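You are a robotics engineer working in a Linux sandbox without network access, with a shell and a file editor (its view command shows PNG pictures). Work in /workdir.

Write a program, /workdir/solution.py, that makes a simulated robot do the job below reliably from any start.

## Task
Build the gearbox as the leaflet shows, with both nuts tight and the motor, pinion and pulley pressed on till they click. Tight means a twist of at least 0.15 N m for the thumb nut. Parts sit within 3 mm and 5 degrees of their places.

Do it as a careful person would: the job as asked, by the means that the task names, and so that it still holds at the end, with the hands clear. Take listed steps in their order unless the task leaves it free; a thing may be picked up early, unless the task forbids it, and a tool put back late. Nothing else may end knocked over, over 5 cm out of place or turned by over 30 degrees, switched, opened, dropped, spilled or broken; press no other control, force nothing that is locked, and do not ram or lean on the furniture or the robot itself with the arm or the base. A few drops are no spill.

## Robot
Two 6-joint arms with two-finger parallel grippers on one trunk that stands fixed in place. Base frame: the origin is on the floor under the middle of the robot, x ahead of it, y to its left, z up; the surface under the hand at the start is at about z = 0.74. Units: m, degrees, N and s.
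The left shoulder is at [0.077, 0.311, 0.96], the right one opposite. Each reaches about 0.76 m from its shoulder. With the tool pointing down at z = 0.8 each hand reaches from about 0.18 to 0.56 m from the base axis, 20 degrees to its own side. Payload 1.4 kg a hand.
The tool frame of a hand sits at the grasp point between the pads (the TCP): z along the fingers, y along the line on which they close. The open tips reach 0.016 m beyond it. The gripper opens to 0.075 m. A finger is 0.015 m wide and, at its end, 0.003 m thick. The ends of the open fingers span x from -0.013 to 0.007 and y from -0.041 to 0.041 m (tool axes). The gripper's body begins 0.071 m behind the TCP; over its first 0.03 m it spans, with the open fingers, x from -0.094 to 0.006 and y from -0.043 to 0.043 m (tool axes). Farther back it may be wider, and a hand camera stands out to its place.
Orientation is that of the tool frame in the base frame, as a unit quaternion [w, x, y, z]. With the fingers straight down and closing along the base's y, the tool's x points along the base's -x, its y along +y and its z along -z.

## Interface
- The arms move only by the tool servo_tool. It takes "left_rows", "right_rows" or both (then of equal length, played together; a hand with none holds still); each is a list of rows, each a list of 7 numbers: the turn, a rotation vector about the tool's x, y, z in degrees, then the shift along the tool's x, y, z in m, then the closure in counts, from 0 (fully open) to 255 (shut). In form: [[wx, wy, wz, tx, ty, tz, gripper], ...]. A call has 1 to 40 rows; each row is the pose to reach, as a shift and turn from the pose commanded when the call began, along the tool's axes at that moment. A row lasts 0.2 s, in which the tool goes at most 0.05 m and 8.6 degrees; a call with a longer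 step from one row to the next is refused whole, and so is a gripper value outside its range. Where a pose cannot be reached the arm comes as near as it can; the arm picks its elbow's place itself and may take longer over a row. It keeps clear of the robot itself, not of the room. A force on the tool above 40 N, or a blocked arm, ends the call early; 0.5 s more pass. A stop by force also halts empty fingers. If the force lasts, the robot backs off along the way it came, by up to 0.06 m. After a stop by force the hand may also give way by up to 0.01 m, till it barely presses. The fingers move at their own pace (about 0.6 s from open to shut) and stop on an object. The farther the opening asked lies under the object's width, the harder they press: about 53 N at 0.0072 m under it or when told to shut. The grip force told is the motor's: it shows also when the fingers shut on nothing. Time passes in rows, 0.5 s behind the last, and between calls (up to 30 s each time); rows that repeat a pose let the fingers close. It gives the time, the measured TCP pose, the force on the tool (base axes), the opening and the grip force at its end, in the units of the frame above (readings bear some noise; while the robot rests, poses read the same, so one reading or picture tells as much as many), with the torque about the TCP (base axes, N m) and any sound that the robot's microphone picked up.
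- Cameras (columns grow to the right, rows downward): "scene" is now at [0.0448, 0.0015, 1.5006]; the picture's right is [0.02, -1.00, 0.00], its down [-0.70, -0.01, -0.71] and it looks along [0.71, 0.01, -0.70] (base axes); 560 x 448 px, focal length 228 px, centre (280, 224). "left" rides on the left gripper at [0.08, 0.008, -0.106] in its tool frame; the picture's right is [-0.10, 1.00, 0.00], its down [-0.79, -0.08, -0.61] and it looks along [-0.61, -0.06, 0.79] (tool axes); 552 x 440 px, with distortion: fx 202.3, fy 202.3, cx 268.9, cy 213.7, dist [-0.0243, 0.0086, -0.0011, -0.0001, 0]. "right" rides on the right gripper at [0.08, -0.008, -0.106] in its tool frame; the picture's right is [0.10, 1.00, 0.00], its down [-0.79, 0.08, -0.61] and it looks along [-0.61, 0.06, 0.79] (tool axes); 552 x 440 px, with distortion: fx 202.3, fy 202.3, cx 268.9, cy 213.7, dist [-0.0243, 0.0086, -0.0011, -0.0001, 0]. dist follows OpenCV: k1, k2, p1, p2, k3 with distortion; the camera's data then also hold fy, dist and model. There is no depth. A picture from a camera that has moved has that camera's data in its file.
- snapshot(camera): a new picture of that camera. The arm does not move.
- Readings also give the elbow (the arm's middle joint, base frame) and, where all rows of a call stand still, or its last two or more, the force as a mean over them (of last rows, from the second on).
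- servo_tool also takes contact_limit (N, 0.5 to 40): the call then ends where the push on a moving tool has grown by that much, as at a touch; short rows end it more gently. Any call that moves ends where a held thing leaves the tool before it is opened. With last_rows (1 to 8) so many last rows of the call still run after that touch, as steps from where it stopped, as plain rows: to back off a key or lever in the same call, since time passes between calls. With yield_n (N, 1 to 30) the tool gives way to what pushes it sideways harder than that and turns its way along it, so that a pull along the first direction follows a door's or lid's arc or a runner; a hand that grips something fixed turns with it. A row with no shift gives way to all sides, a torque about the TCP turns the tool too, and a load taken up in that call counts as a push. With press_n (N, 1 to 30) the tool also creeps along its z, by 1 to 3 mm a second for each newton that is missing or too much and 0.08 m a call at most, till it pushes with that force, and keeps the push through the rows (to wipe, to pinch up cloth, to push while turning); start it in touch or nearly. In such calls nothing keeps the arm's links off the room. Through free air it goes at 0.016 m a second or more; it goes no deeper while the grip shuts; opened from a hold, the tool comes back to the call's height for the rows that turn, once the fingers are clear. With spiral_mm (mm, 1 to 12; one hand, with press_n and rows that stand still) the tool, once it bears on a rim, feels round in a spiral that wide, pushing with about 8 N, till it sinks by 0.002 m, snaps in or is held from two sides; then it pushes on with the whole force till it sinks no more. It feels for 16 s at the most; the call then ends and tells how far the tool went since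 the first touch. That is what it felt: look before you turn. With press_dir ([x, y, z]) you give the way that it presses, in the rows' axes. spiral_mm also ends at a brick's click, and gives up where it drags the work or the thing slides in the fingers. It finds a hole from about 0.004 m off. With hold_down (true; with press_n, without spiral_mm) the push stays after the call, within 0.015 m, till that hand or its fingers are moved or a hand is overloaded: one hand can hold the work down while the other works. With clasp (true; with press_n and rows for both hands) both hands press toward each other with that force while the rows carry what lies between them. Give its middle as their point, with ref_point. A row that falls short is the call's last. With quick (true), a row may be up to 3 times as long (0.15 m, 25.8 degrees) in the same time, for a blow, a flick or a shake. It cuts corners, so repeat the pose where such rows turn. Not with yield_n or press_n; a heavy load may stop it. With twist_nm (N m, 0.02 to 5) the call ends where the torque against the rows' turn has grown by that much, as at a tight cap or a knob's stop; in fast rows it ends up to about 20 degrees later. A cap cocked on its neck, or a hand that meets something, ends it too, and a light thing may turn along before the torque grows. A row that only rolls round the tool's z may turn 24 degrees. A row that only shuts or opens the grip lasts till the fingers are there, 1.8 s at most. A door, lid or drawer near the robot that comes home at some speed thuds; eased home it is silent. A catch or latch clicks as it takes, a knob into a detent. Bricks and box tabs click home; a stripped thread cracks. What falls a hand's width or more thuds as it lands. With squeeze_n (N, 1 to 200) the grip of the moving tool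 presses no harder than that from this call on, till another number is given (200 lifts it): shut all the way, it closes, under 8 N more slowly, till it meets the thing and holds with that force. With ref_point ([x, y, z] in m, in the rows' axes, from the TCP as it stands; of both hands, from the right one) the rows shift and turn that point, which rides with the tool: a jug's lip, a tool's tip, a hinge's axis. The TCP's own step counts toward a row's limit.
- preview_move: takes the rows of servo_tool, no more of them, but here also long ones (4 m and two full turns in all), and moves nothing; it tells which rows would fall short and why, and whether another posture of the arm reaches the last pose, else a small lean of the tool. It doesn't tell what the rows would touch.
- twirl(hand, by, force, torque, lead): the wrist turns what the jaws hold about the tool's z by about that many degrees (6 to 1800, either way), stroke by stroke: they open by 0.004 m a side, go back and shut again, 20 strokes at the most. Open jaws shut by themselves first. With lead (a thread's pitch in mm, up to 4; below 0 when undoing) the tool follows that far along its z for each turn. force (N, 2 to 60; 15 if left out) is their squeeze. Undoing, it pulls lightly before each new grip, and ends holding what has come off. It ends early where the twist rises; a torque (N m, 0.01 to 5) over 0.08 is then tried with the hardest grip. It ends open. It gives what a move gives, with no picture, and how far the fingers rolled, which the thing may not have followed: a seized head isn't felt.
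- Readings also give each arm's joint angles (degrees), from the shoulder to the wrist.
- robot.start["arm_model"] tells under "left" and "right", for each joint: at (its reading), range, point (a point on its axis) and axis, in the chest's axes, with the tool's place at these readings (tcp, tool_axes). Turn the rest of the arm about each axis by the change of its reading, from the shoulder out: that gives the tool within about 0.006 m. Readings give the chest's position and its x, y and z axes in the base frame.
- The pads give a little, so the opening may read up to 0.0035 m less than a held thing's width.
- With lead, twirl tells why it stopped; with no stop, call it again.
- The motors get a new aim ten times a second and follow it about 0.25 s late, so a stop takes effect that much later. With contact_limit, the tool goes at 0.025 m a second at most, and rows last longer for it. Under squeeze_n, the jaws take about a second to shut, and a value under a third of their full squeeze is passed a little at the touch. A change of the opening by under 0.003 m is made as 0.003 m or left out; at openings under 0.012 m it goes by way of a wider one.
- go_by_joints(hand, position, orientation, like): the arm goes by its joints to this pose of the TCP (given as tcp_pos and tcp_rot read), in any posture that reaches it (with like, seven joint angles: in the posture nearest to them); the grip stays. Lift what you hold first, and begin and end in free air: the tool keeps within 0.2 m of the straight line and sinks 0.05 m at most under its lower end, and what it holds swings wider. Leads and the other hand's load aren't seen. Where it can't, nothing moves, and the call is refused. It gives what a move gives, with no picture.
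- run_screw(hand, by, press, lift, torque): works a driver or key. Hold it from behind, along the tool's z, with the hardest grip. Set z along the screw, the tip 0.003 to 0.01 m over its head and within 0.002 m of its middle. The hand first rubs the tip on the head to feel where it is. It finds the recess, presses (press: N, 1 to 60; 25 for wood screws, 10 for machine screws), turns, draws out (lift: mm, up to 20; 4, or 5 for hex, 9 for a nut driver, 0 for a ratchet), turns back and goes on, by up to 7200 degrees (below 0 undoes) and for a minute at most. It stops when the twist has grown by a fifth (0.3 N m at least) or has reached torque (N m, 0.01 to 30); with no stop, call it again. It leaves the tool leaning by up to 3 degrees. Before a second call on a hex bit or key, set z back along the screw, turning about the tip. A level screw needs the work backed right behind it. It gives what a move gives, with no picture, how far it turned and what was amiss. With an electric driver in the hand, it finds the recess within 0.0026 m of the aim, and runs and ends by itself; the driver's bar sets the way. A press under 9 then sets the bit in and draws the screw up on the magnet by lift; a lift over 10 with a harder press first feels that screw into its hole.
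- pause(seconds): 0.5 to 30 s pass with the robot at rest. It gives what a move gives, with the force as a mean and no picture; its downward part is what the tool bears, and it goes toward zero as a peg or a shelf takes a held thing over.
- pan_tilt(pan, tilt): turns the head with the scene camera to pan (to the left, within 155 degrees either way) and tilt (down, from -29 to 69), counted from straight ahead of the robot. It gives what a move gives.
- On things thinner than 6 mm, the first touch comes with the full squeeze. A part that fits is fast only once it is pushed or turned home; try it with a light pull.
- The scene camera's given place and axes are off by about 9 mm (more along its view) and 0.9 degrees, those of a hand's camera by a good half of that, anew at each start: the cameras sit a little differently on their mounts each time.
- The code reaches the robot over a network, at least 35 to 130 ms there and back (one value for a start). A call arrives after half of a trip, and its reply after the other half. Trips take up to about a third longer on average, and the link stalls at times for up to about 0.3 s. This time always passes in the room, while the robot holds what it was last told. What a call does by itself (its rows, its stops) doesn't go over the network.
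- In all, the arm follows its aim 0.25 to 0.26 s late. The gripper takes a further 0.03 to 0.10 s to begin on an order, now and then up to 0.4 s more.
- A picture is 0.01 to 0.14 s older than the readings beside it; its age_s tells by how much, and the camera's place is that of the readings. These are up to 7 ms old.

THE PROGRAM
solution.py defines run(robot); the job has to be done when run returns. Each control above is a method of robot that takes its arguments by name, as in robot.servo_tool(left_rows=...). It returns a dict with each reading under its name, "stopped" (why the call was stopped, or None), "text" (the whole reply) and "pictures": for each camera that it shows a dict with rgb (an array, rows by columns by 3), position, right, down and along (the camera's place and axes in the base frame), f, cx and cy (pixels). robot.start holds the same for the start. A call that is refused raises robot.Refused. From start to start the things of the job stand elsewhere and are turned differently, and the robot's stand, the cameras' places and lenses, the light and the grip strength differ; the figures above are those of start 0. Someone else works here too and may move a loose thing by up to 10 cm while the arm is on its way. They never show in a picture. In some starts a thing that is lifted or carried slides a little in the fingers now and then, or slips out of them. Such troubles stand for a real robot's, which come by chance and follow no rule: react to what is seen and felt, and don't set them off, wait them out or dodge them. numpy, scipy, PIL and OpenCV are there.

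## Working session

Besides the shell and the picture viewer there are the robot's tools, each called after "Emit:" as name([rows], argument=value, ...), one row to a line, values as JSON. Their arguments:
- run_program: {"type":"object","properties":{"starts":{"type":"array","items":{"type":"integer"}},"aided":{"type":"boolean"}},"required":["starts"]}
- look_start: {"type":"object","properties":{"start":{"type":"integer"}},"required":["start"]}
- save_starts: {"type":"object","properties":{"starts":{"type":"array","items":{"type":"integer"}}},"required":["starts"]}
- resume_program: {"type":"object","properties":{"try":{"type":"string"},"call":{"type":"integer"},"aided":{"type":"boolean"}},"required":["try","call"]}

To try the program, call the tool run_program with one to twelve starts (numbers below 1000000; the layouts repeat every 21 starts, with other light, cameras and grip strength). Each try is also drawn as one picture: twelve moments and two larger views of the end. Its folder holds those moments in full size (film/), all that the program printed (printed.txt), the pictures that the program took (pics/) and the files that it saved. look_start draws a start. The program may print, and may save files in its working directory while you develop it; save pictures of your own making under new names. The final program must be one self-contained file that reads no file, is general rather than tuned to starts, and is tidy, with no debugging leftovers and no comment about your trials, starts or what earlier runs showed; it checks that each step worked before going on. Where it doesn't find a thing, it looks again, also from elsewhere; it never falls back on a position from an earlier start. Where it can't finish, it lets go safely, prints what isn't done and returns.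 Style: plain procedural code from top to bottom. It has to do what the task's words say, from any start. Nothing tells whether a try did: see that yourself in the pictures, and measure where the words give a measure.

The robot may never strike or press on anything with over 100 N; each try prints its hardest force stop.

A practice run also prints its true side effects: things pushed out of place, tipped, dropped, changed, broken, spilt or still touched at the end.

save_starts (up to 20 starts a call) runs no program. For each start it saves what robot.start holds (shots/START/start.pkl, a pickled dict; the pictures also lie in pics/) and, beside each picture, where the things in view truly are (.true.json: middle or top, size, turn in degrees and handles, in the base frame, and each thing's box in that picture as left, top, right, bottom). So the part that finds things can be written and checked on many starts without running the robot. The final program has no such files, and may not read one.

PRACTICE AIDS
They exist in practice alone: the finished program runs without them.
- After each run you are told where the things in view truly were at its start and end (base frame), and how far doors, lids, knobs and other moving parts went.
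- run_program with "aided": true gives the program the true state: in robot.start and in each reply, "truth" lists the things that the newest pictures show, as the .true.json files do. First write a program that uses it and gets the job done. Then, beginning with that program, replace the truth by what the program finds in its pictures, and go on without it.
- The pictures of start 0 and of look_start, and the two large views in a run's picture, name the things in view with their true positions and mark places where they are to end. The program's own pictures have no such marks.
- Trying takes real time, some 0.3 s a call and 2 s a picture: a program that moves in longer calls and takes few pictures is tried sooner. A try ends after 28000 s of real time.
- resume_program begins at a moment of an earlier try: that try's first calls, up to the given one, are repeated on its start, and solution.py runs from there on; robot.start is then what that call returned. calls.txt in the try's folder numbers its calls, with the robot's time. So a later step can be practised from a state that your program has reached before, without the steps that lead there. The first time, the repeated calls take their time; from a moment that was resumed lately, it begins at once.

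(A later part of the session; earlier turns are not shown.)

```bash
cd /workdir; cat src/a_shapes.py src/b_state.py
```

```text
"""Builds the gearbox of the leaflet.

Lengths are in millimetres. The bench frame sits on the middle of the green board, x away
from the robot, y to its left, z up. One Kalman filter holds the poses of the board, the
plate, the parts and the cameras, and the errors of the joints; every picture corrects it by
fitting the edges of the known shapes.
"""
import cv2
import numpy as np
from scipy.spatial import ConvexHull
from scipy.spatial.transform import Rotation

HANDS = ("left", "right")
SIDE = {"left": 1, "right": -1}
OTHER = {"left": "right", "right": "left"}
ARM_FRAMES = [*HANDS, *((hand, side) for hand in HANDS for side in (-1, 1))]
UP = np.array([0.0, 0.0, 1.0])


# ---------------------------------------------------------------- poses and shapes

def turn(vector):
    return cv2.Rodrigues(np.asarray(vector, float))[0]


def turn_vector(rotation):
    return Rotation.from_matrix(rotation[:3, :3]).as_rotvec()


def pose(place=(0, 0, 0), rotation=np.eye(3)):
    matrix = np.eye(4)
    matrix[:3, :3], matrix[:3, 3] = rotation, place
    return matrix


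def yawed(degrees):
    return pose(rotation=turn(UP * np.radians(degrees)))


def heading_of(place):
    return np.degrees(np.arctan2(-place[0, 1], place[1, 1]))


def inverse(matrix):
    return pose(-matrix[:3, 3] @ matrix[:3, :3], matrix[:3, :3].T)


def carried(matrix, points):
    return np.asarray(points, float) @ matrix[:3, :3].T + matrix[:3, 3]


def cross_matrix(vector):
    x, y, z = vector
    return np.array([[0, -z, y], [z, 0, -x], [-y, x, 0]])


def unit(vectors):
    return vectors / (np.linalg.norm(vectors, axis=-1, keepdims=True) + 1e-12)


def solid(corners, stuff, edges="tbs", rough=1.0):
    """A convex solid; edges names those that pictures show well: top, bottom, sides."""
    corners = np.array(corners, float)
    hull = ConvexHull(corners)
    planes, face = np.unique(hull.equations.round(5), axis=0, return_inverse=True)
    low, high = corners.min(0), corners.max(0)
    lines, ribs = [], []
    for i, (triangle, neighbours) in enumerate(zip(hull.simplices, hull.neighbors)):
        for k, j in enumerate(neighbours):
            a, b = triangle[k - 1], triangle[k - 2]
            heights = corners[[a, b], 2]
            kind = "t" if heights.min() == high[2] else "b" if heights.max() == low[2] else "s"
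            if face[i] < face[j]:
                ribs.append(corners[[a, b]])
                if kind in edges:
                    lines.append((a, b, face[i], face[j], "tbs".index(kind)))
    middle = (low + high) / 2
    radius = np.linalg.norm(corners - middle, axis=1).max()
    step = max(1.5, radius / 12)
    ribs = np.vstack([np.linspace(a, b, int(np.linalg.norm(b - a) / step) + 2) for a, b in ribs])
    ribs = ribs[np.unique((ribs / step).round(), axis=0, return_index=True)[1]]
    return dict(corners=corners, ribs=ribs, planes=planes, lines=np.array(lines, int).reshape(-1, 5),
                stuff=stuff, rough=rough, middle=middle, half=(high - low) / 2, radius=radius)


def prism(outline, low, high, *looks):
    return solid([(x, y, z) for x, y in outline for z in (low, high)], *looks)


def box(x, y, half_x, half_y, *rest):
    return prism([(x + i * half_x, y + j * half_y) for i in (-1, 1) for j in (-1, 1)], *rest)


def circle(radius, count=24):
    angles = (np.arange(count) + 0.5) * 2 * np.pi / count
    return radius * np.c_[np.cos(angles), np.sin(angles)]


def rod(y, radius, *rest):
    return prism(circle(radius * 1.006) + (0, y), *rest)


def double_gear(radius, stuff):
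    return [rod(0, radius, 9, 14, stuff, "tbs", 1.6), rod(0, 6.6, 0, 9, stuff, "bs", 1.6)]


def finger(side):
    """Tip and root of a finger in tool axes, with the pad at y = 0."""
    tip = [(6.7, 0, 16), (6.7, 2.85, 16), (-4.3, 0, 16), (-4.3, 2.6, 16)]
    waist = [(6.9, 0, -6), (6.9, 6.6, -6), (-24.5, 0, -6), (-24.5, 6.6, -6)]
    root = [(7, 0, -66), (7, 22, -47), (7, 22, -66), (-51, 0, -35), (-51, 9, -35),
            (-94, 0, -51), (-94, 10, -51), (-94, 0, -66), (-94, 10, -66)]
    return [solid(np.multiply(tip + waist, (1, side, 1)), "finger", "ts"),
            solid(np.multiply(waist + root, (1, side, 1)), "hand", "")]


def palm(side):
    camera = pose((80, 8 * side, -106), turn((0, -0.66, 0)))
    return [box(-44, 0, 50, 52, -101, -62, "hand", ""),
            prism(circle(34, 12) + (-43, 0), -215, -101, "hand", ""),
            solid(carried(camera, box(0, 0, 15, 15, -28, 0, "")["corners"]), "lens", ""),
            box(35, 4 * side, 45, 10, -128, -106, "lens", "")]


PEG = (-35, 165, 8)


def board():
    solids = [box(0, 0, 145, 300, -25, 0, "board", "t"),
              prism(circle(4.1) + PEG[:2], 0, PEG[2], "wood", ""),
              prism(circle(1, 6) + PEG[:2], PEG[2], PEG[2] + 5, "steel", ""),
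              box(-132, 231, 7.5, 57, 0, 0.2, "label", "")]
    for i in (-1, 1):
        solids.append(box(100, 2.5 + i * 60, 14.75, 3, 0, 10, "wood"))
        for j in (-1, 1):
            solids.append(box(-5 + i * 39.5, 2.5 + j * 104.5, 3.4, 10.9, 0, 6, "wood"))
            solids.append(box(-5 + i * 28.6, 2.5 + j * 111.9, 7.5, 3.4, 0, 6, "wood"))
    return solids


PILLAR, POCKET, AXLE_1, AXLE_2, AXLE_3, AXLE_4 = 92.5, 62.5, 38.5, 12.5, -15.5, -45.5


def plate():
    return [box(0, 0, 34.7, 107.1, 0, 8, "metal", "t"),
            box(0, POCKET, 10.4, 12.9, 8, 21, "black"),
            box(27.3, POCKET, 3.1, 7.9, 8, 16, "terminal"),
            rod(PILLAR, 3, 8, 64, "steel", "s"), rod(-PILLAR, 3, 8, 64, "steel", "s"),
            rod(AXLE_1, 2, 8, 42, "steel", "s"), rod(AXLE_2, 2, 8, 34, "steel", "s"),
            rod(AXLE_3, 2, 11, 26, "steel", "s"), rod(AXLE_4, 2, 12, 33, "steel", "s"),
            rod(AXLE_3, 5.9, 8, 11, "brass"), rod(AXLE_4, 5.9, 8, 12, "brass")]


def part_shapes():
    """Each part stands upright on its own origin."""
    can = np.clip(circle(10, 32), (-10, -7.5), (10, 7.5))
    sleeve = [rod(0, 7, 0, 40, "black")]
    nut = [rod(0, 11.8, 4, 14, "black"), rod(0, 7.5, 0, 4, "black", "bs")]
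    holes = [rod(y, radius, 4.9, 5.05, "hole", "t") for y, radius in ((PILLAR, 3.6), (-PILLAR, 3.6), (AXLE_4, 6))]
    return {
        "motor": [prism(can, 0, 23.5, "mirror", "bs"), prism(can, 23.5, 24, "chrome", "t"),
                  rod(0, 1, 24, 34, "steel", "s")],
        "pinion": [rod(0, 6.6, 0, 10, "orange", "tbs", 1.6)],
        "long spacer": [rod(0, 6, 0, 19, "brass")],
        "short spacer": [rod(0, 6, 0, 11, "grey")],
        "red gear": [rod(0, 24.5, 0, 5, "red", "tbs", 1.6), rod(0, 5.4, 5, 41, "red", "ts"),
                     rod(0, 3, 41, 50, "red", "ts")],
        "blue gear": double_gear(22.5, "blue"),
        "yellow gear": double_gear(20.3, "yellow"),
        "white gear": double_gear(18.3, "white"),
        "first sleeve": sleeve,
        "second sleeve": sleeve,
        "bridge": [box(0, 0, 11, 104.4, 0, 5, "metal", "t"), *holes],
        "first nut": nut,
        "second nut": nut,
        "pulley": [rod(0, 17.8, 9, 12, "teal", "t"), rod(0, 15, 3, 9, "teal", ""),
                   rod(0, 17.8, 0, 3, "teal", "b")],
    }


SHAPES = part_shapes()

# width: between the pads; low: the fingertips' height on the part; y, seat: its place on the
# plate; entry: the height at which it meets its pin; pressed: whether it has to click home.
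PARTS = {
    "motor": dict(width=20, low=16, y=POCKET, seat=8, entry=21, pressed=True),
    "pinion": dict(width=12.5, low=2.5, y=POCKET, seat=35, entry=42, pressed=True),
    "long spacer": dict(width=12, low=9, y=AXLE_1, seat=8, entry=44),
    "short spacer": dict(width=12, low=3, y=AXLE_2, seat=8, entry=36),
    "red gear": dict(width=11, low=25, y=AXLE_4, seat=12, entry=35),
    "blue gear": dict(width=45, low=6.5, y=AXLE_3, seat=11, entry=28),
    "yellow gear": dict(width=41, low=6.5, y=AXLE_2, seat=19, entry=36),
    "white gear": dict(width=37, low=6.5, y=AXLE_1, seat=27, entry=44),
    "first sleeve": dict(width=14, low=24, y=PILLAR, seat=8, entry=64),
    "second sleeve": dict(width=14, low=24, y=-PILLAR, seat=8, entry=64),
    "bridge": dict(width=22, low=-3, y=0, seat=48, entry=64),
    "first nut": dict(width=24, low=5, y=PILLAR, seat=53, entry=64),
    "second nut": dict(width=24, low=5, y=-PILLAR, seat=53, entry=64),
    "pulley": dict(width=36, low=2, y=AXLE_4, seat=54, entry=62, pressed=True),
}


def corners_of(name):
    return np.vstack([shape["corners"] for shape in SHAPES[name]])


def height_of(name):
    return corners_of(name)[:, 2].max()


# ---------------------------------------------------------------- arms

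JOINTS = [0, 1, 3, 4, 5, 6]
arms = {}


def set_up_arm(hand, start):
    model = start["arm_model"][hand]
    u, _, vt = np.linalg.svd(np.array(model["tool_axes"]).T)
    chest = np.array(start["chest position"])
    arms[hand] = dict(axes=unit(np.array(model["axis"], float)[JOINTS]),
                      points=(np.array(model["point"])[JOINTS] + chest) * 1000,
                      zero=np.radians(model["at"])[JOINTS],
                      limits=np.radians(model["range"])[JOINTS],
                      tool=pose((model["tcp"] + chest) * 1000, u @ vt))


def forward(hand, angles):
    """The tool's pose in the base frame, and each joint's twist (shift at the origin, turn)."""
    arm, link, axes, points = arms[hand], np.eye(4), [], []
    for axis, point, angle in zip(arm["axes"], arm["points"], angles - arm["zero"]):
        axes.append(link[:3, :3] @ axis)
        points.append(link[:3, :3] @ point + link[:3, 3])
        rotation = turn(axis * angle)
        link = link @ pose(point - rotation @ point, rotation)
    return link @ arm["tool"], np.vstack([np.cross(points, axes).T, np.transpose(axes)])


def backward(hand, goal, angles):
    """Joint angles near the given ones for a tool pose in the base frame, and the miss."""
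    for _ in range(25):
        tool, twists = forward(hand, angles)
        twists[:3] -= cross_matrix(tool[:3, 3]) @ twists[3:]
        twists[3:] *= 300
        miss = np.r_[goal[:3, 3] - tool[:3, 3], 300 * turn_vector(goal @ inverse(tool))]
        if np.abs(miss).max() < 0.005:
            break
        step = np.linalg.solve(twists.T @ twists + np.eye(6), twists.T @ miss)
        angles = angles + step / max(1, np.abs(step).max() / 0.4)
    return angles, np.linalg.norm(miss)


# ---------------------------------------------------------------- the filter

frames = {}
belief = dict(covariance=np.zeros((0, 0)))
SAG = np.radians(0.15)


def spread(shift, degrees):
    return np.r_[np.broadcast_to(shift, 3), np.radians(np.broadcast_to(degrees, 3))]


def new_slot(sigmas):
    old = belief["covariance"]
    belief["covariance"] = np.diag(np.r_[np.zeros(len(old)), np.square(sigmas)])
    belief["covariance"][:len(old), :len(old)] = old
    return slice(len(old), len(old) + len(sigmas))


def set_frame(name, parent, local, sigmas, solids=None):
    """Adds a frame, or starts its estimate afresh."""
    frame = frames.setdefault(name, dict(solids=[]))
    if "slot" not in frame:
        frame["slot"] = new_slot(sigmas)
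    frame.update(parent=parent, local=local, solids=frame["solids"] if solids is None else solids)
    belief["covariance"][frame["slot"]] = 0
    belief["covariance"][:, frame["slot"]] = 0
    doubt(name, sigmas)


def doubt(name, sigmas):
    slot = frames[name]["slot"]
    belief["covariance"][slot, slot] += np.diag(np.square(sigmas))


def set_up_hand(hand, start):
    set_up_arm(hand, start)
    slot = new_slot([np.radians(2)] * 6 + [SAG] * 6)
    frames[hand] = dict(parent="base", slot=slot, errors=np.zeros(12), solids=palm(SIDE[hand]))
    for side in (-1, 1):
        frames[hand, side] = dict(parent=hand, solids=finger(side))
    read_arm(hand, start)
    mount = inverse(read_pose(hand, start)) @ camera_pose(start["pictures"][hand])
    set_up_camera(hand, hand, mount, 1)


def set_up_camera(camera, parent, mount, looseness):
    """A camera's place is least certain along its view."""
    set_frame(camera + " camera", parent, mount, looseness * spread(2.7, 0.4))
    slot, depth = frames[camera + " camera"]["slot"], np.r_[7 * looseness * mount[:3, 2], 0, 0, 0]
    belief["covariance"][slot, slot] += np.outer(depth, depth)


def read_pose(hand, reply):
    rotation = Rotation.from_quat(np.roll(reply[hand + "_tcp_rot"], -1)).as_matrix()
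    return pose(np.array(reply[hand + "_tcp_pos"]) * 1000, rotation)


def camera_pose(picture):
    u, _, vt = np.linalg.svd(np.array([picture[k] for k in ("right", "down", "along")]).T)
    return pose(np.array(picture["position"]) * 1000, u @ vt)


def read_arm(hand, reply):
    """Takes in a reading. The part of the joint errors that hangs on the posture fades."""
    arm, frame = arms[hand], frames[hand]
    rough = np.radians(reply[hand + "_joint angles"])[JOINTS]
    angles = backward(hand, read_pose(hand, reply), rough)[0]
    kept = np.exp(-np.linalg.norm(angles - arm.get("angles", angles)) / 0.6)
    slot = slice(frame["slot"].start + 6, frame["slot"].stop)
    covariance = belief["covariance"]
    covariance[slot] *= kept
    covariance[:, slot] *= kept
    covariance[slot, slot] += np.eye(6) * SAG ** 2 * (1 - kept ** 2)
    frame["errors"] = frame["errors"] * np.repeat([1, kept], 6)
    arm.update(angles=angles, gap=reply[hand + "_finger_gap"] * 1000)
    for side in (-1, 1):
        frames[hand, side]["local"] = pose((0, side * arm["gap"] / 2, 0))


def joint_errors(hand):
    return frames[hand]["errors"].reshape(2, 6).sum(0)


def located(name):
    """A frame's pose on the bench, and how it twists with the filter's state."""
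    if name is None:
        return np.eye(4), np.zeros((6, len(belief["covariance"])))
    frame = frames[name]
    parent, twists = located(frame["parent"])
    if name in HANDS:
        local, own = forward(name, arms[name]["angles"] + joint_errors(name))
        twists[:, frame["slot"]] = np.tile(own_twists(parent, parent) @ own, 2)
    else:
        local = frame["local"]
        if "slot" in frame:
            twists[:, frame["slot"]] = own_twists(parent, parent @ local)
    return parent @ local, twists


def own_twists(parent, child):
    twists = np.kron(np.eye(2), parent[:3, :3])
    twists[:3, 3:] = cross_matrix(child[:3, 3]) @ parent[:3, :3]
    return twists


def where(name, seen_from=None):
    return inverse(located(seen_from)[0]) @ located(name)[0]


def nudge(change):
    for name, frame in frames.items():
        if name in HANDS:
            frame["errors"] = frame["errors"] + change[frame["slot"]]
        elif "slot" in frame:
            step, local = change[frame["slot"]], frame["local"]
            frame["local"] = pose(local[:3, 3] + step[:3], turn(step[3:]) @ local[:3, :3])


def relative(name, other):
    """A frame's pose in another, and how that pose changes with the filter's state."""
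    (child, child_twists), (parent, parent_twists) = located(name), located(other)
    slopes = np.linalg.solve(own_twists(parent, child), child_twists - parent_twists)
    return inverse(parent) @ child, slopes


def attach(name, parent):
    local, slopes = relative(name, parent)
    change = np.eye(len(belief["covariance"]))
    change[frames[name]["slot"]] = slopes
    belief["covariance"] = change @ belief["covariance"] @ change.T
    frames[name].update(parent=parent, local=local)


def constrain(name, other, goal, sigmas):
    """Tells the filter that a frame lies at that pose in another, where the sigmas are finite."""
    local, slopes = relative(name, other)
    miss = np.r_[goal[:3, 3] - local[:3, 3], turn_vector(goal @ inverse(local))]
    told = np.isfinite(sigmas)
    slopes, covariance = slopes[told], belief["covariance"]
    expected = slopes @ covariance @ slopes.T + np.diag(np.square(sigmas[told]))
    gain = np.linalg.solve(expected, slopes @ covariance).T
    belief["covariance"] = covariance - gain @ expected @ gain.T
    nudge(gain @ miss[told])


def remembered():
    return {name: dict(frame) for name, frame in frames.items()}, belief["covariance"].copy()


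def recall(memory):
    frames.clear()
    frames.update({name: dict(frame) for name, frame in memory[0].items()})
    belief["covariance"] = memory[1].copy()


def seat_of(name):
    return where("plate") @ pose((0, PARTS[name]["y"], PARTS[name]["seat"]))


def offset_of(name):
    """How far a part's foot is from its seat."""
    return where(name)[:3, 3] - seat_of(name)[:3, 3]


def standing(name):
    """A part's place, with its turn only if it is the bridge."""
    place = where(name)
    return pose(place[:3, 3]) @ yawed(heading_of(place) if name == "bridge" else 0)
```

```bash
cd /workdir; cat src/c_vision.py src/d_motion.py
```

```text
# ---------------------------------------------------------------- pictures

# log(red / green), log(blue / green) and log(brightness / the board's) of each stuff: on
# upright faces, which mirror the green board, on top faces, and the spread of both.
COLOURS = {
    "room": ((0.08, -0.17, 0.2), (0.08, -0.17, 0.2), (0.08, 0.13, 0.5)),
    "finger": ((0.02, -0.17, -1.05), (0.02, -0.17, -1.05), (0.08, 0.12, 0.35)),
    "board": ((0.3, -0.41, -0.6), (-0.34, -0.44, 0.0), (0.11, 0.13, 0.25)),
    "label": ((0.02, -0.16, 0.25), (0.02, -0.16, 0.25), (0.08, 0.13, 0.6)),
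    "wood": ((0.15, -0.45, -0.3), (0.15, -0.35, 0.3), (0.09, 0.15, 0.4)),
    "metal": ((-0.1, -0.2, -0.1), (0.02, -0.04, 0.33), (0.07, 0.08, 0.22)),
    "steel": ((-0.05, -0.17, -0.1), (0.0, -0.05, 0.3), (0.1, 0.14, 0.5)),
    "mirror": ((-0.28, -0.45, -0.4), (0.0, -0.03, 0.5), (0.17, 0.18, 0.3)),
    "chrome": ((-0.1, -0.2, -0.1), (0.02, -0.04, 0.1), (0.08, 0.09, 0.6)),
    "hole": ((-0.1, -0.2, -0.4), (-0.1, -0.2, -0.4), (0.25, 0.25, 0.6)),
    "terminal": ((-0.4, -0.25, -0.7), (-0.4, -0.25, -0.7), (0.3, 0.15, 0.6)),
    "black": ((-0.15, -0.25, -1.35), (0.02, -0.04, -0.5), (0.12, 0.12, 0.33)),
    "grey": ((-0.12, -0.16, -0.45), (-0.03, -0.05, 0.2), (0.07, 0.08, 0.22)),
    "white": ((0.0, -0.1, 0.05), (0.0, -0.02, 0.6), (0.05, 0.07, 0.25)),
    "brass": ((-0.03, -1.15, -0.6), (0.18, -0.9, -0.15), (0.13, 0.33, 0.28)),
    "yellow": ((0.2, -1.2, -0.4), (0.11, -1.2, 0.3), (0.08, 0.24, 0.3)),
    "orange": ((0.62, -0.8, -0.8), (0.5, -0.66, 0.1), (0.16, 0.16, 0.3)),
    "red": ((1.15, -0.23, -0.7), (1.02, -0.1, -0.28), (0.27, 0.11, 0.3)),
    "blue": ((-0.43, 0.43, -0.55), (-0.43, 0.47, -0.05), (0.14, 0.13, 0.3)),
    "teal": ((-0.72, -0.41, -0.84), (-0.8, -0.37, -0.25), (0.17, 0.09, 0.35)),
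}


def tints(light):
    """The measures of COLOURS, from linear light."""
    levels = 255 * np.maximum(light, 0) ** 0.45 + 12
    red, green, blue = np.moveaxis(np.log(levels), -1, 0)
    return np.stack([red - green, blue - green, np.log(levels.mean(-1))], -1)


def likeness(tint, stuff, top):
    mean, sigma = COLOURS[stuff][top], COLOURS[stuff][2]
    return 1 / (1 + (np.square((tint - mean) / sigma).sum(-1) / 8) ** 2)


def make_view(camera, picture):
    light = cv2.GaussianBlur((picture["rgb"] / 255).astype(np.float32) ** 2.2, (0, 0), 0.6)
    tint = tints(light)
    green = (tint[..., 0] < -0.13) & (tint[..., 1] < -0.2) & (tint[..., 0] - tint[..., 1] > -0.15)
    tint[..., 2] -= np.median(tint[green, 2]) if green.any() else 0
    return dict(frame=camera + " camera", light=light, tint=tint, green=green,
                focal=np.array([picture["f"], picture.get("fy", picture["f"])]),
                centre=np.array([picture["cx"], picture["cy"]]),
                lens=np.array(picture.get("dist", np.zeros(5)), float))


def distorted(view, flat):
    k1, k2, p1, p2, k3 = view["lens"]
    x, y = flat[..., 0], flat[..., 1]
    r2 = np.minimum(x * x + y * y, 4)
    k = 1 + r2 * (k1 + r2 * (k2 + r2 * k3))
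    return np.stack([x * k + 2 * p1 * x * y + p2 * (r2 + 2 * x * x),
                     y * k + 2 * p2 * x * y + p1 * (r2 + 2 * y * y)], -1)


def project(view, eye, points):
    seen = (points - eye[:3, 3]) @ eye[:3, :3]
    flat = seen[..., :2] / np.maximum(seen[..., 2:], 1)
    return distorted(view, flat) * view["focal"] + view["centre"]


def rays(view, eye, pixels):
    flat = goal = (pixels - view["centre"]) / view["focal"]
    for _ in range(4):
        flat = flat + goal - distorted(view, flat)
    return unit(np.c_[flat, np.ones(len(flat))] @ eye[:3, :3].T)


def in_picture(view, pixels, margin=6):
    size = np.array(view["green"].shape[::-1])
    return ((pixels > margin) & (pixels < size - 1 - margin)).all(-1)


def scenery(left_out=()):
    """All solids, each with its frame's name and pose."""
    return [(name, place, shape) for name, frame in frames.items()
            if frame["solids"] and name not in left_out
            for place in [where(name)] for shape in frame["solids"]]


def cast(origin, directions, solids, swell=0.0):
    """Distance, solid number and face normal of each ray's first hit."""
    depth, hit = np.full(len(directions), np.inf), np.full(len(directions), -1)
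    normal = np.zeros_like(directions)
    for number, (_, place, shape) in enumerate(solids):
        offset = carried(place, shape["middle"]) - origin
        outside = offset @ offset - (shape["radius"] + 4) ** 2
        near = np.flatnonzero(directions @ offset > (np.sqrt(outside) if outside > 0 else -np.inf))
        if not len(near) or (shape["stuff"] == "lens" and outside < 0):
            continue
        normals = shape["planes"][:, :3] @ place[:3, :3].T
        margin = 2.5 if shape["stuff"] == "hand" else swell
        height = normals @ (origin - place[:3, 3]) + shape["planes"][:, 3] - margin
        slope = directions[near] @ normals.T + 1e-12
        entries = np.where(slope < 0, -height / slope, -np.inf)
        entry = entries.max(1)
        leave = np.where(slope > 0, -height / slope, np.inf).min(1)
        first = (0 < entry) & (entry < np.minimum(leave, depth[near]))
        depth[near[first]], hit[near[first]] = entry[first], number
        normal[near[first]] = normals[entries[first].argmax(1)]
    return depth, hit, normal


def subset(table, kept):
    return {key: column[kept] for key, column in table.items()}


def outline_points(shape, eye, focal):
    """Points, directions and stretch numbers along the edges that a solid shows to the eye."""
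    planes, lines = shape["planes"], shape["lines"]
    front = planes[:, :3] @ eye + planes[:, 3] > 0
    sharp = (planes[lines[:, 2], :3] * planes[lines[:, 3], :3]).sum(1) < 0.6
    one, two = front[lines[:, 2]], front[lines[:, 3]]
    lines = lines[(one != two) | (one & sharp & (shape["stuff"] != "finger"))]
    starts = shape["corners"][lines[:, 0]]
    spans = shape["corners"][lines[:, 1]] - starts
    step = min(np.linalg.norm(eye - shape["middle"]), 300) / focal * (2 + shape["radius"] / 100)
    ends = np.cumsum(np.r_[0, np.linalg.norm(spans, axis=1)])
    marks = np.arange(step / 2, ends[-1], step)
    line = np.searchsorted(ends, marks) - 1
    share = (marks - ends[line]) / (ends[line + 1] - ends[line])
    x, y, _ = ((starts + spans / 2 - shape["middle"]) / shape["half"]).T
    stretch = 4 * lines[:, 4] + 2 * (x + 0.9 * y > 0) + (y > 0.9 * x)
    return starts[line] + share[:, None] * spans[line], unit(spans)[line], stretch[line]


def expected_edges(view, solids):
    """The edge points that should show in the picture, with what lies on either side."""
    eye, pieces = where(view["frame"]), []
    for number, (_, place, shape) in enumerate(solids):
        local, along, stretch = outline_points(shape, carried(inverse(place), eye[:3, 3]),
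                                               view["focal"][0])
        pieces.append((local, carried(place, local), along @ place[:3, :3].T,
                       np.full(len(local), number), 12 * number + stretch))
    edges = dict(zip(("local", "point", "along", "solid", "stretch"),
                     map(np.concatenate, zip(*pieces))))
    edges["pixel"] = project(view, eye, edges["point"])
    sight = edges["point"] - eye[:3, 3]
    edges = subset(edges, in_picture(view, edges["pixel"]) & (sight @ eye[:3, 2] > 20))
    sight = edges["point"] - eye[:3, 3]
    depth = cast(eye[:3, 3], unit(sight), solids, -0.2)[0]
    edges = subset(edges, depth > np.linalg.norm(sight, axis=1) - 0.4)
    along = unit(project(view, eye, edges["point"] + 0.1 * edges["along"]) - edges["pixel"])
    edges["across"] = along[:, ::-1] * (1, -1)
    beside = [edges["pixel"] + s * edges["across"] for s in (-0.7, 0.7, -2.2, 2.2)]
    _, hit, normal = cast(eye[:3, 3], rays(view, eye, np.vstack(beside)), solids)
    stuff = np.array([shape["stuff"] for _, _, shape in solids] + ["room"])[hit].reshape(4, -1)
    normal = normal.reshape(4, -1, 3)
    edges["stuff"], edges["top"] = stuff[:2].T, normal[:2, :, 2].T > 0.7
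    edges["clean"] = (stuff[:2] == stuff[2:]).all(0)
    edges["frame"] = np.array([list(frames).index(name) for name, _, _ in solids])[edges["solid"]]
    rough = np.array([shape["rough"] for _, _, shape in solids])[edges["solid"]]
    edges["rough"] = np.hypot(rough, 60 / np.linalg.norm(edges["point"] - eye[:3, 3], axis=1))
    dark = np.isin(stuff[:2], ("black", "finger")).all(0)
    marked = (stuff[0] != stuff[1]) | ((normal[0] * normal[1]).sum(1) < 0.6)
    return subset(edges, marked & ~dark & ~np.isin(stuff, ("hand", "lens")).any(0))


def sampled(image, pixels):
    pixels = pixels.astype(np.float32)
    return cv2.remap(image, pixels[..., 0], pixels[..., 1], cv2.INTER_CUBIC,
                     borderMode=cv2.BORDER_REPLICATE)


def find_edges(view, edges, reach):
    """For each expected point, the offsets of the three likeliest edges across it."""
    widest = int(reach.max() + 3)
    offsets = np.arange(-widest, widest + 0.1, 0.5)
    across = edges["across"]
    line = edges["pixel"][:, None] + offsets[:, None] * across[:, None]
    aside = 0.8 * across[:, None, ::-1] * (1, -1)
    profile = (sampled(view["light"], line + aside) + sampled(view["light"], line - aside)) / 2
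    slope = np.linalg.norm(profile[:, 2:] - profile[:, :-2], axis=2)
    before, peak, after = slope[:, 2:-4], slope[:, 3:-3], slope[:, 4:-2]
    offsets = offsets[4:-4]
    score = peak * 115 / (np.abs(profile[:, 4:-4]).mean(2) + 0.01) ** 0.55
    score *= (peak > before) & (peak >= after) & (np.abs(offsets) <= reach[:, None])
    colours = np.array([[COLOURS[stuff] for stuff in pair] for pair in edges["stuff"]])
    means = np.where(edges["top"][..., None], colours[:, :, 1], colours[:, :, 0])
    sigma = np.linalg.norm(np.hypot(colours[:, :, 2], np.ptp(colours[:, :, :2], axis=2) / 2), axis=1)
    contrast = (means[:, 1] - means[:, 0]) / sigma
    strength = np.square(contrast).sum(1, keepdims=True)
    tint = tints(profile)
    shown = ((tint[:, 8:] - tint[:, :-8]) * (contrast / sigma)[:, None]).sum(2) / (strength + 1e-6)
    score *= np.where(strength > 4, np.clip((shown - 0.08) / 0.3, 0, 1), 1)
    best = np.argsort(-score, axis=1)[:, :3]
    found = offsets + 0.25 * (before - after) / np.minimum(before - 2 * peak + after, -1e-9)
    found, score = np.take_along_axis(found, best, 1), np.take_along_axis(score, best, 1)
    return np.where((score > 0.3 * score[:, :1]) & (score > 4), found, 1e3)


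def edge_slopes(view, edges):
    """Where the edge points now fall, across their edges, and how that hangs on the state."""
    eye, eye_twists = located(view["frame"])
    moved = np.zeros(len(edges["frame"]))
    slopes = np.zeros((len(moved), len(belief["covariance"])))
    for number in np.unique(edges["frame"]):
        own = edges["frame"] == number
        place, twists = located(list(frames)[number])
        points, across = carried(place, edges["local"][own]), edges["across"][own]
        moved[own] = ((project(view, eye, points) - edges["pixel"][own]) * across).sum(1)
        seen = (points - eye[:3, 3]) @ eye[:3, :3]
        pull = across * view["focal"] / seen[:, 2:]
        pull = np.c_[pull, -(pull * seen[:, :2]).sum(1) / seen[:, 2]] @ eye[:3, :3].T
        slopes[own] = np.c_[pull, np.cross(points, pull)] @ (twists - eye_twists)
    return moved, slopes


def fit(view, first_step=None):
    """Corrects the filter by a picture; returns the edge points with their misses in pixels."""
    prior = belief["covariance"]
    change = np.zeros(len(prior)) if first_step is None else first_step
    nudge(change)
    for widest in (8, 5, 3, 1.7, 1, 0.5):
        edges = expected_edges(view, scenery())
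        if not len(edges["frame"]):
            return dict(edges, miss=np.zeros(0))
        slopes = edge_slopes(view, edges)[1]
        sigma = np.sqrt(((slopes @ prior) * slopes).sum(1) + 0.25)
        if sigma.max() < 0.7 * widest:
            continue
        sigma = np.minimum(sigma, widest)
        found = find_edges(view, edges, 2.5 * sigma + 1.7)
        _, stretch, count = np.unique(edges["stretch"], return_inverse=True, return_counts=True)
        scale = sigma * edges["rough"]
        trust = np.where(edges["clean"], 1, 0.25) / (1 + count[stretch] / 10) / scale ** 2
        trust[(sigma > 2.5) & ~np.isin(edges["stuff"], ("board", "finger")).any(1)] *= 0.2
        for slack in (2, 1.5, 1, 1, 1):
            moved, slopes = edge_slopes(view, edges)
            misses = moved[:, None] - found
            miss = misses[np.arange(len(misses)), np.abs(misses).argmin(1)]
            weight = trust / (1 + (miss / (scale * slack)) ** 2) ** 2
            information = slopes.T @ (slopes * weight[:, None])
            posterior = np.linalg.solve(np.eye(len(prior)) + prior @ information, prior)
            step = posterior @ (information @ change - slopes.T @ (weight * miss)) - change
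            nudge(step)
            change = change + step
    belief["covariance"] = (posterior + posterior.T) / 2
    view["eye"] = where(view["frame"])
    return dict(edges, miss=miss / edges["rough"])


def agreement(edges, name):
    """The share of a frame's edge points that the picture bears out, and their number."""
    own = edges["frame"] == list(frames).index(name)
    return (np.abs(edges["miss"][own]) < 0.7).sum() / max(own.sum(), 1), own.sum()


def coarse_step(view):
    """The change of state that lays the board over the green of the picture."""
    eye, twists = located(view["frame"])
    green = np.where(view["green"][::4, ::4], 1, -1).astype(np.float32)
    pixels = np.argwhere(np.ones_like(green))[:, ::-1] * 4.0
    solids = scenery()
    hit = cast(eye[:3, 3], rays(view, eye, pixels), solids)[1]
    worth = {"board": 1, "hand": 0, "finger": 0, "lens": 0}
    expected = np.array([worth.get(shape["stuff"], -1) for _, _, shape in solids] + [-1])[hit]
    match = cv2.matchTemplate(green, expected.reshape(green.shape)[10:-10, 10:-10].astype(np.float32),
                              cv2.TM_CCORR)
    shift = (np.array(cv2.minMaxLoc(match)[3]) - 10) * 4.0
    spot = pixels[expected > 0].mean(0)
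    seen, wanted = rays(view, eye, np.array([spot + shift, spot]))
    gain = belief["covariance"] @ twists.T
    return gain[:, 3:] @ np.linalg.solve(twists[3:] @ gain[:, 3:], np.cross(seen, wanted))


# ---------------------------------------------------------------- moving

class Failure(Exception):
    """A step that did not work out."""


job = dict(clicks=0)
DRAG = np.radians([0.3, 0.8, 0.7, 0.5, 0.35, 0.25])
STIFFNESS = np.array([80, 80, 80, 10, 10, 10])


def call(name, **arguments):
    reply = getattr(job["robot"], name)(**arguments)
    for hand in HANDS:
        read_arm(hand, reply)
    job["reply"] = reply
    job["clicks"] += "snap" in str(reply.get("heard"))
    return reply


def take_picture(camera):
    return job["robot"].snapshot(camera=camera)["pictures"][camera]


def tool_at(place, heading, tilt, lean=0):
    """A tool pose: fingers down, tilted towards the heading and leant round it."""
    rotation = Rotation.from_euler("ZXY", (heading, lean, 180 - tilt), degrees=True)
    return pose(place, rotation.as_matrix())


def lifted(place, height):
    return pose(UP * height) @ place


def drawn_back(tool, distance):
    """Like lifted, but in the plane of the pads."""
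    return pose(distance * unit(UP - tool[2, 1] * tool[:3, 1])) @ tool


def angles_for(hand, goal, near=None):
    """The joint readings at which the tool truly stands at a bench pose, and the miss."""
    near = arms[hand]["angles"] if near is None else near
    errors = joint_errors(hand)
    angles, miss = backward(hand, where(None, "base") @ goal, near + errors)
    return angles - errors, miss


def jump(hand, goal):
    """Goes by the joints to a pose in the base frame; the aim is known exactly after it."""
    arm = arms[hand]
    angles = backward(hand, goal, arm["angles"])[0]
    call("go_by_joints", hand=hand, position=(goal[:3, 3] / 1000).tolist(),
         orientation=np.roll(Rotation.from_matrix(goal[:3, :3]).as_quat(), 1).tolist(),
         like=np.degrees(np.insert(angles, 2, 0)).tolist())
    arm.update(aim=angles, adrift=False)


def between(start, end, share):
    rotation = turn(share * turn_vector(end @ inverse(start))) @ start[:3, :3]
    return pose(start[:3, 3] + share * (end[:3, 3] - start[:3, 3]), rotation)


def row_count(start, end, step, degrees):
    return max(np.linalg.norm(end[:3, 3] - start[:3, 3]) / step,
               np.degrees(np.linalg.norm(turn_vector(end @ inverse(start)))) / degrees)


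def play(hand, aims, **options):
    """Sends joint aims as rows. Returns whether they all ran."""
    arm = arms[hand]
    poses = [forward(hand, arm["aim"])[0]]
    for aim in aims:
        start, end = poses[-1], forward(hand, aim)[0]
        count = int(row_count(start, end, 48, 8.3)) + 1
        poses += [between(start, end, (i + 1) / count) for i in range(count)]
    closure = float(np.clip(255 * (1 - arm["opening"] / 75), 0, 255))
    for first in range(0, len(poses) - 1, 40):
        steps = [inverse(poses[first]) @ place for place in poses[first + 1:first + 41]]
        rows = [[*np.degrees(turn_vector(s)).tolist(), *(s[:3, 3] / 1000).tolist(), closure]
                for s in steps]
        reply = call("servo_tool", **{hand + "_rows": rows}, **options)
        if reply["stopped"] or "out of reach" in reply["text"]:
            arm.update(aim=arm["angles"], adrift=True)
            return False
    arm["aim"] = aims[-1]
    return True


def led(hand, path, gain=6):
    """Aims that lead a joint path by the friction's dead band, in each joint's direction."""
    arm, aims = arms[hand], []
    lead = arm["aim"] - arm["angles"]
    for before, angles in zip([arm["angles"]] + path, path):
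        lead = np.clip(lead + gain * (angles - before), *arm["drag"])
        aims.append(angles + lead)
    return aims


def learn_drag(hand, before, planned):
    """Joints that have just moved show where their dead band ends."""
    arm = arms[hand]
    lead, moved = arm["aim"] - arm["angles"], arm["angles"] - before
    for side, sign in enumerate((-1, 1)):
        edge = arm["drag"][side]
        slid = (sign * moved > np.radians(0.15)) & (np.abs(planned - edge) < 0.1 * DRAG)
        edge += 0.4 * np.clip(lead - edge, -DRAG, DRAG) * (slid | (sign * (lead - edge) > 0))
    middle, half = arm["drag"].mean(0), np.diff(arm["drag"], axis=0)[0] / 2
    half = np.clip(half, 0.6 * DRAG, 1.8 * DRAG)
    arm["drag"] = np.array([middle - half, middle + half])


def strain(hand, angles, point, newtons):
    """The lead that makes the soft joints press straight down at a bench point."""
    base = where(None, "base")
    twists = forward(hand, angles + joint_errors(hand))[1]
    force = -newtons / 1000 * base[:3, 2]
    return np.r_[force, np.cross(carried(base, point), force)] @ twists / STIFFNESS


def joint_path(hand, waypoints, step):
    """Joint readings along straight stretches through bench poses, easing in and out."""
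    poses = [where(hand)] + list(waypoints)
    ends = np.cumsum([0] + [row_count(a, b, step, step / 4.5) + 1e-6 for a, b in zip(poses, poses[1:])])
    count = int(ends[-1] + min(3, 2 * np.sqrt(ends[-1]))) + 1
    speeds = np.minimum(np.minimum(np.arange(1, count + 1), np.arange(count, 0, -1) ** 1.5 / 2), 3)
    path = [arms[hand]["angles"]]
    for mark in np.cumsum(speeds) / speeds.sum() * ends[-1]:
        i = min(np.searchsorted(ends, mark), len(ends) - 1)
        goal = between(poses[i - 1], poses[i], (mark - ends[i - 1]) / (ends[i] - ends[i - 1]))
        path.append(angles_for(hand, goal, path[-1])[0])
    return path[1:]


def move(hand, *waypoints, step=30):
    """Moves through free air."""
    arm = arms[hand]
    path = joint_path(hand, waypoints, step)
    aims = led(hand, path)
    before = ([arm["angles"]] + path)[max(0, len(path) - 4)]
    if not play(hand, aims):
        raise Failure(f"the {hand} arm was stopped ({job['reply']['stopped']})")
    if not arm["adrift"]:
        learn_drag(hand, before, aims[-1] - path[-1])


def set_opening(hand, opening, **options):
    arms[hand]["opening"] = opening
    play(hand, [arms[hand]["aim"]] * 2, **options)
```

```bash
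cd /workdir; cat src/e_search.py src/f_plan.py
```

```text
# ---------------------------------------------------------------- finding things

def find_board():
    """Places the robot on the bench by the green board in the head camera's picture."""
    for pan, tilt in ((0, 50), (30, 50), (-30, 50), (0, 65), (0, 30)):
        call("pan_tilt", pan=pan, tilt=tilt)
        picture = take_picture("scene")
        view, eye = make_view("scene", picture), camera_pose(picture)
        set_up_camera("scene", "base", eye, 1.8)
        green = cv2.morphologyEx(view["green"].astype(np.uint8), cv2.MORPH_OPEN, np.ones((3, 3)))
        count, labels, stats, _ = cv2.connectedComponentsWithStats(green)
        for label in sorted(range(1, count), key=lambda i: -stats[i, cv2.CC_STAT_AREA])[:4]:
            sight = rays(view, eye, np.argwhere(labels == label)[:, ::-1] * 1.0)
            spots = eye[:3, 3] + sight * ((765 - eye[2, 3]) / np.minimum(sight[:, 2:], -0.05))
            middle, sides, angle = cv2.minAreaRect(spots[:, :2].astype(np.float32))
            if abs(max(sides) - 600) > 70 or abs(min(sides) - 290) > 50:
                continue
            heading = (angle + (90 if sides[0] > sides[1] else 0) + 90) % 180 - 90
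            bench = pose((*middle, 765)) @ yawed(heading)
            set_frame("base", None, inverse(bench), spread((15, 15, 6), (0.2, 0.2, 1.5)))
            if agreement(fit(view), "board")[0] > 0.4:
                return
    raise Failure("the board is not to be seen")


def explain(view):
    """Notes how far the known things let the eye see, and how well they account for each pixel."""
    solids, size, tint = scenery(ARM_FRAMES) + view["hands"], view["green"].shape, view["tint"]
    pixels = np.argwhere(np.ones((size[0] // 2, size[1] // 2)))[:, ::-1] * 2.0 + 0.5
    depth, hit, _ = cast(view["eye"][:3, 3], rays(view, view["eye"], pixels), solids, 0.5)
    view["depth"], hit = (a.reshape(size[0] // 2, -1).repeat(2, 0).repeat(2, 1) for a in (depth, hit))
    stuffs = np.array([shape["stuff"] for _, _, shape in solids] + ["room"])
    view["open"] = ~np.isin(stuffs, ("room", "finger", "hand", "lens"))[hit]
    shaded = view["green"] & (likeness(tint, "teal", 1) < 0.3)
    view["explained"] = np.maximum(likeness(tint, "board", 1), shaded * np.clip(2 + 2 * tint[..., 2], 0, 1))
    for stuff in set(stuffs) & set(COLOURS) - {"board"}:
        own = cv2.dilate((stuffs == stuff)[hit].astype(np.uint8), np.ones((5, 5))) > 0
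        fits = likeness(tint[own], stuff, 0) + likeness(tint[own], stuff, 1)
        view["explained"][own] = np.maximum(view["explained"][own], np.minimum(2 * fits, 1))
    view["gains"] = {}


def gain_map(view, stuff, top):
    """How much better a stuff accounts for each pixel than the known things do."""
    if (stuff, top) not in view["gains"]:
        alike = np.minimum(1.5 * likeness(view["tint"], stuff, top), 1)
        view["gains"][stuff, top] = (alike - view["explained"]) / (alike + view["explained"] + 0.2)
    return view["gains"][stuff, top]


def skin(name, rest, sight):
    """Evenly spread points on the side of a part that is in sight, with the stuff and face at each."""
    right = unit(np.cross(sight, UP))
    plane = np.array([right, np.cross(sight, right)])
    outline = carried(rest, corners_of(name)) @ plane.T
    rows = 21 if name == "bridge" else 11
    marks = (np.argwhere(np.ones((rows, rows))) + 0.5) / rows
    origin = -2000 * sight
    directions = unit((outline.min(0) + marks * np.ptp(outline, axis=0)) @ plane - origin)
    depth, hit, normal = cast(origin, directions, [(name, rest, shape) for shape in SHAPES[name]], -0.7)
    met = np.flatnonzero(hit >= 0)
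    faces = [(SHAPES[name][hit[i]]["stuff"], int(normal[i, 2] > 0.7)) for i in met]
    return origin + directions[met] * depth[met, None], faces


def pixels_of(view, points):
    """The rows and columns at which bench points fall, and whether they would show there."""
    pixels = project(view, view["eye"], points)
    shown = in_picture(view, pixels, 2)
    column, row = np.moveaxis(np.where(shown[..., None], pixels + 0.5, 0).astype(int), -1, 0)
    shown &= view["depth"][row, column] > np.linalg.norm(points - view["eye"][:3, 3], axis=-1) - 12
    return row, column, shown & view["open"][row, column]


def scores(views, name, rest, spots):
    """How much better the pictures are explained by the part resting at each spot."""
    gain, shows = np.zeros((2, len(spots)))
    for view in views:
        sights = spots - view["eye"][:3, 3]
        near = np.minimum(220 / np.linalg.norm(sights, axis=1), 1) ** 2
        kinds, kind = np.unique((unit(sights) * 3).round(), axis=0, return_inverse=True)
        for own in (kind == number for number in range(len(kinds))):
            local, faces = skin(name, rest, unit(sights[own].mean(0)))
            row, column, shown = pixels_of(view, spots[own, None] + local)
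            better = [gain_map(view, *face)[row[:, i], column[:, i]] for i, face in enumerate(faces)]
            gain[own] += near[own] * (np.transpose(better) * shown).mean(1)
            shows[own] += near[own] * shown.mean(1)
    return gain / (shows + 0.2)


def grid(middle, half_x, half_y, step):
    x, y = np.mgrid[-half_x:half_x + 0.1:step, -half_y:half_y + 0.1:step]
    return np.c_[x.ravel(), y.ravel(), 0 * x.ravel()] + middle


def ground():
    """Places on the board and on the plate."""
    spots = grid((0, 0, 0), 144, 300, 4)
    spots[(np.abs(spots - where("plate")[:3, 3])[:, :2] < (35, 107)).all(1), 2] = 8
    return spots


def search(views, name, spots, rest, yaws):
    """The score and the pose of the likeliest place for a part that rests in a given way."""
    corners = carried(rest, corners_of(name))
    hints = np.zeros(len(spots))
    for view in views:
        best = np.max([gain_map(view, shape["stuff"], top) for shape in SHAPES[name] for top in (0, 1)], 0)
        row, column, shown = pixels_of(view, spots + UP * (corners[:, 2].max() - 3))
        hints += shown * cv2.dilate(np.maximum(cv2.blur(best, (3, 3)), 0), np.ones((5, 5)))[row, column]
    spots = spots[np.argsort(-hints)[:max(1, min(500, (hints > 0.1).sum()))]]
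    step = 4
    while step >= 1:
        table = np.array([scores(views, name, yawed(yaw) @ rest, spots) for yaw in yaws])
        i, j = np.unravel_index(table.argmax(), table.shape)
        found = table[i, j], pose(spots[j]) @ yawed(yaws[i]) @ rest
        step /= 2
        spots = grid(spots[j], 2 * step, 2 * step, step)
        if len(yaws) > 1:
            yaws = yaws[i] + (yaws[1] - yaws[0]) / 2 * np.arange(-1, 2)
    return found


def search_upright(views, name):
    """Seeks a part on the ground, on what it is served on, and on its pin if it was there."""
    part, spots = PARTS[name], ground()
    yaws = {"bridge": np.arange(-84, 85, 6), "motor": np.arange(-90, 90, 30)}.get(name, [0])
    if name == "pinion":
        spots = np.vstack([spots, PEG])
    if name == "bridge":
        spots[:, 2] = 10
    if part.get("tried"):
        heights = np.arange(0, part["entry"] - part["seat"] + 1, 2)
        spots = np.vstack([spots, seat_of(name)[:3, 3] + heights[:, None] * UP])
    return search(views, name, spots, pose(), yaws)


# ---------------------------------------------------------------- planning

TIP = np.array([6.7, 0, 16])


def hand_solids(hand, tool, opening):
    solids = [(hand, tool, shape) for shape in frames[hand]["solids"]]
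    for side in (-1, 1):
        place = tool @ pose((0, side * opening / 2, 0))
        solids += [(hand, place, shape) for shape in frames[hand, side]["solids"]]
    return solids


def obstacles(*left_out):
    """The solids on the bench, without the hands and what they hold."""
    held = [name for name, frame in frames.items() if frame["parent"] in HANDS]
    return scenery((*HANDS, *held, *left_out))


def gap_between(place, shape, other_place, other):
    points = carried(inverse(other_place) @ place, shape["ribs"])
    return (points @ other["planes"][:, :3].T + other["planes"][:, 3]).max(1).min()


def clearance(moving, still, enough=10.0):
    """The least distance between two sets of solids, up to what is enough."""
    middles = np.array([carried(place, shape["middle"]) for _, place, shape in still])
    radii = np.array([shape["radius"] for _, _, shape in still])
    for _, place, shape in moving:
        apart = (carried(inverse(place), middles) @ shape["planes"][:, :3].T
                 + shape["planes"][:, 3]).max(1) - radii
        for i in np.flatnonzero(apart < enough):
            enough = min(enough, gap_between(place, shape, *still[i][1:]),
                         gap_between(*still[i][1:], place, shape))
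    return enough


def ease(hand, tool):
    """How many degrees the arm stays from its joints' ends and from full stretch at a pose."""
    start = np.radians([0, 30, 80, 35, 90, 0])
    angles, miss = angles_for(hand, tool, start)
    low, high = arms[hand]["limits"].T
    margins = np.degrees(np.minimum(angles - low, high - angles))
    return -90 if miss > 0.5 else min(margins[2] - 20, 4 * (margins.min() - 6))


def grip_pose(name, heading, tilt, lean=0):
    """The tool's pose on an upright part, with the fingertips just short of its axis."""
    tool = tool_at((0, 0, 0), heading, tilt, lean)
    tips = carried(yawed(heading), (-1.5, 0, PARTS[name]["low"]))
    return pose(tips - carried(tool, TIP), tool[:3, :3])


def worth(hand, name, place, heading, tilt, opening, around):
    """How good a grip is by its room and its reach."""
    tool = pose(place[:3, 3]) @ grip_pose(name, heading, tilt)
    reach = min(ease(hand, tool), ease(hand, lifted(tool, 40)))
    if reach <= 5:
        return -np.inf
    room = clearance(hand_solids(hand, tool, opening), around, 5)
    return room + min(room, 2) + min(reach, 52) / 8 + min(reach, 35) / 10 - abs(heading + SIDE[hand] * 25) / 40


def sweep_of(hand, name, tilt):
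    """The headings from which and to which a hand can turn a nut."""
    headings = [heading for heading in range(-90, 91, 5)
                if ease(hand, seat_of(name) @ grip_pose(name, heading, tilt)) > 25]
    return max(headings, default=0), min(headings, default=0)


def plan_bridge_grip():
    """The bar is taken across its width, with the hand leaning as far as the reach needs."""
    plans = []
    for hand in HANDS:
        for lean in (0, 7, 14, 20):
            grip = grip_pose("bridge", -90 * SIDE[hand], 45, lean * SIDE[hand])
            floor = 1.5 + 16 * np.sin(np.radians(lean)) - where("bridge")[2, 3]
            grip = lifted(grip, max(0, floor - PARTS["bridge"]["low"]))
            reach = ease(hand, standing("bridge") @ grip)
            plans.append((min(reach, 35) - lean / 10, hand, lean, grip))
    reach, hand, _, grip = max(plans)
    if reach < 0:
        raise Failure("the bridge is out of reach")
    return dict(hand=hand, grip=grip, tilt=45, put=-90 * SIDE[hand], set_down=grip)


def plan_grip(name):
    """The hand and its tilt, its grip on the part, and its heading at the seat."""
    if name == "bridge":
        return plan_bridge_grip()
    width, here, plans = PARTS[name]["width"], where(name), []
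    around = [solid for solid in obstacles(name) if solid[2]["stuff"] != "board"]
    for hand in HANDS:
        headings = SIDE[hand] * np.arange(-100, 61, 10)
        for tilt in (26, 31, 36, 42, 48):
            bonus = -tilt / 5 - (np.diff(sweep_of(hand, name, tilt))[0] / 15 if "nut" in name else 0)
            fetches = [(worth(hand, name, here, h, tilt, width + 16, around), h) for h in headings]
            if name == "motor":
                pairs = [(fetch, (fetch[1] - heading_of(here) + 90) % 180 - 90) for fetch in fetches]
                pairs = [(fetch, (worth(hand, name, seat_of(name), put, tilt, width + 5, around)
                                  - abs(put) / 4, put)) for fetch, put in pairs if abs(put) < 22]
            else:
                pairs = [(max(fetches), max((worth(hand, name, seat_of(name), h, tilt, width + 5, around), h)
                                            for h in headings))]
            plans += [(fetch[0] + put[0] + bonus, hand, tilt, fetch[1], put[1]) for fetch, put in pairs]
    best, hand, tilt, fetch, put = max(plans)
    if best < -10:
        raise Failure(f"there is no way to take hold of the {name}")
    return dict(hand=hand, grip=grip_pose(name, fetch, tilt), tilt=tilt, put=put,
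                set_down=grip_pose(name, put, tilt))


def plan_watch(hand, target, heading, working):
    """A pose from which a hand's camera sees a point from aside, clear of the working hand."""
    side, mount = -SIDE[hand], frames[hand + " camera"]["local"]
    around, choices = obstacles(), []
    for bearing in range(10, 91, 10):
        apart = abs(side * bearing - heading)
        for distance in (150, 180, 210, 250):
            for rise in (40, 70, 100):
                for aside in (-45, -32, -18, 0, 20):
                    cost = distance / 30 + abs(min(apart, 110) - 70) / 12 + rise / 40 + abs(aside + 25) / 40
                    choices.append((cost, bearing, distance, rise, aside))
    for _, bearing, distance, rise, aside in sorted(choices):
        eye = target + carried(yawed(side * bearing), (-distance, 0, rise))
        tool = tool_at((0, 0, 0), side * (bearing + aside), 42)
        tool = pose(eye - carried(tool, mount[:3, 3]), tool[:3, :3])
        solids = hand_solids(hand, tool, 75)
        sight = unit(target + [(0, 0, 0), (0, 0, 15), (12, 0, 5), (-12, 0, 5), (0, 12, 5), (0, -12, 5)] - eye)
        if (np.isinf(cast(eye, sight, solids)[0]).all() and clearance(solids, working, 28) >= 28
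                and clearance(solids, around, 18) >= 18 and ease(hand, tool) > 5):
            return tool
    return None
```

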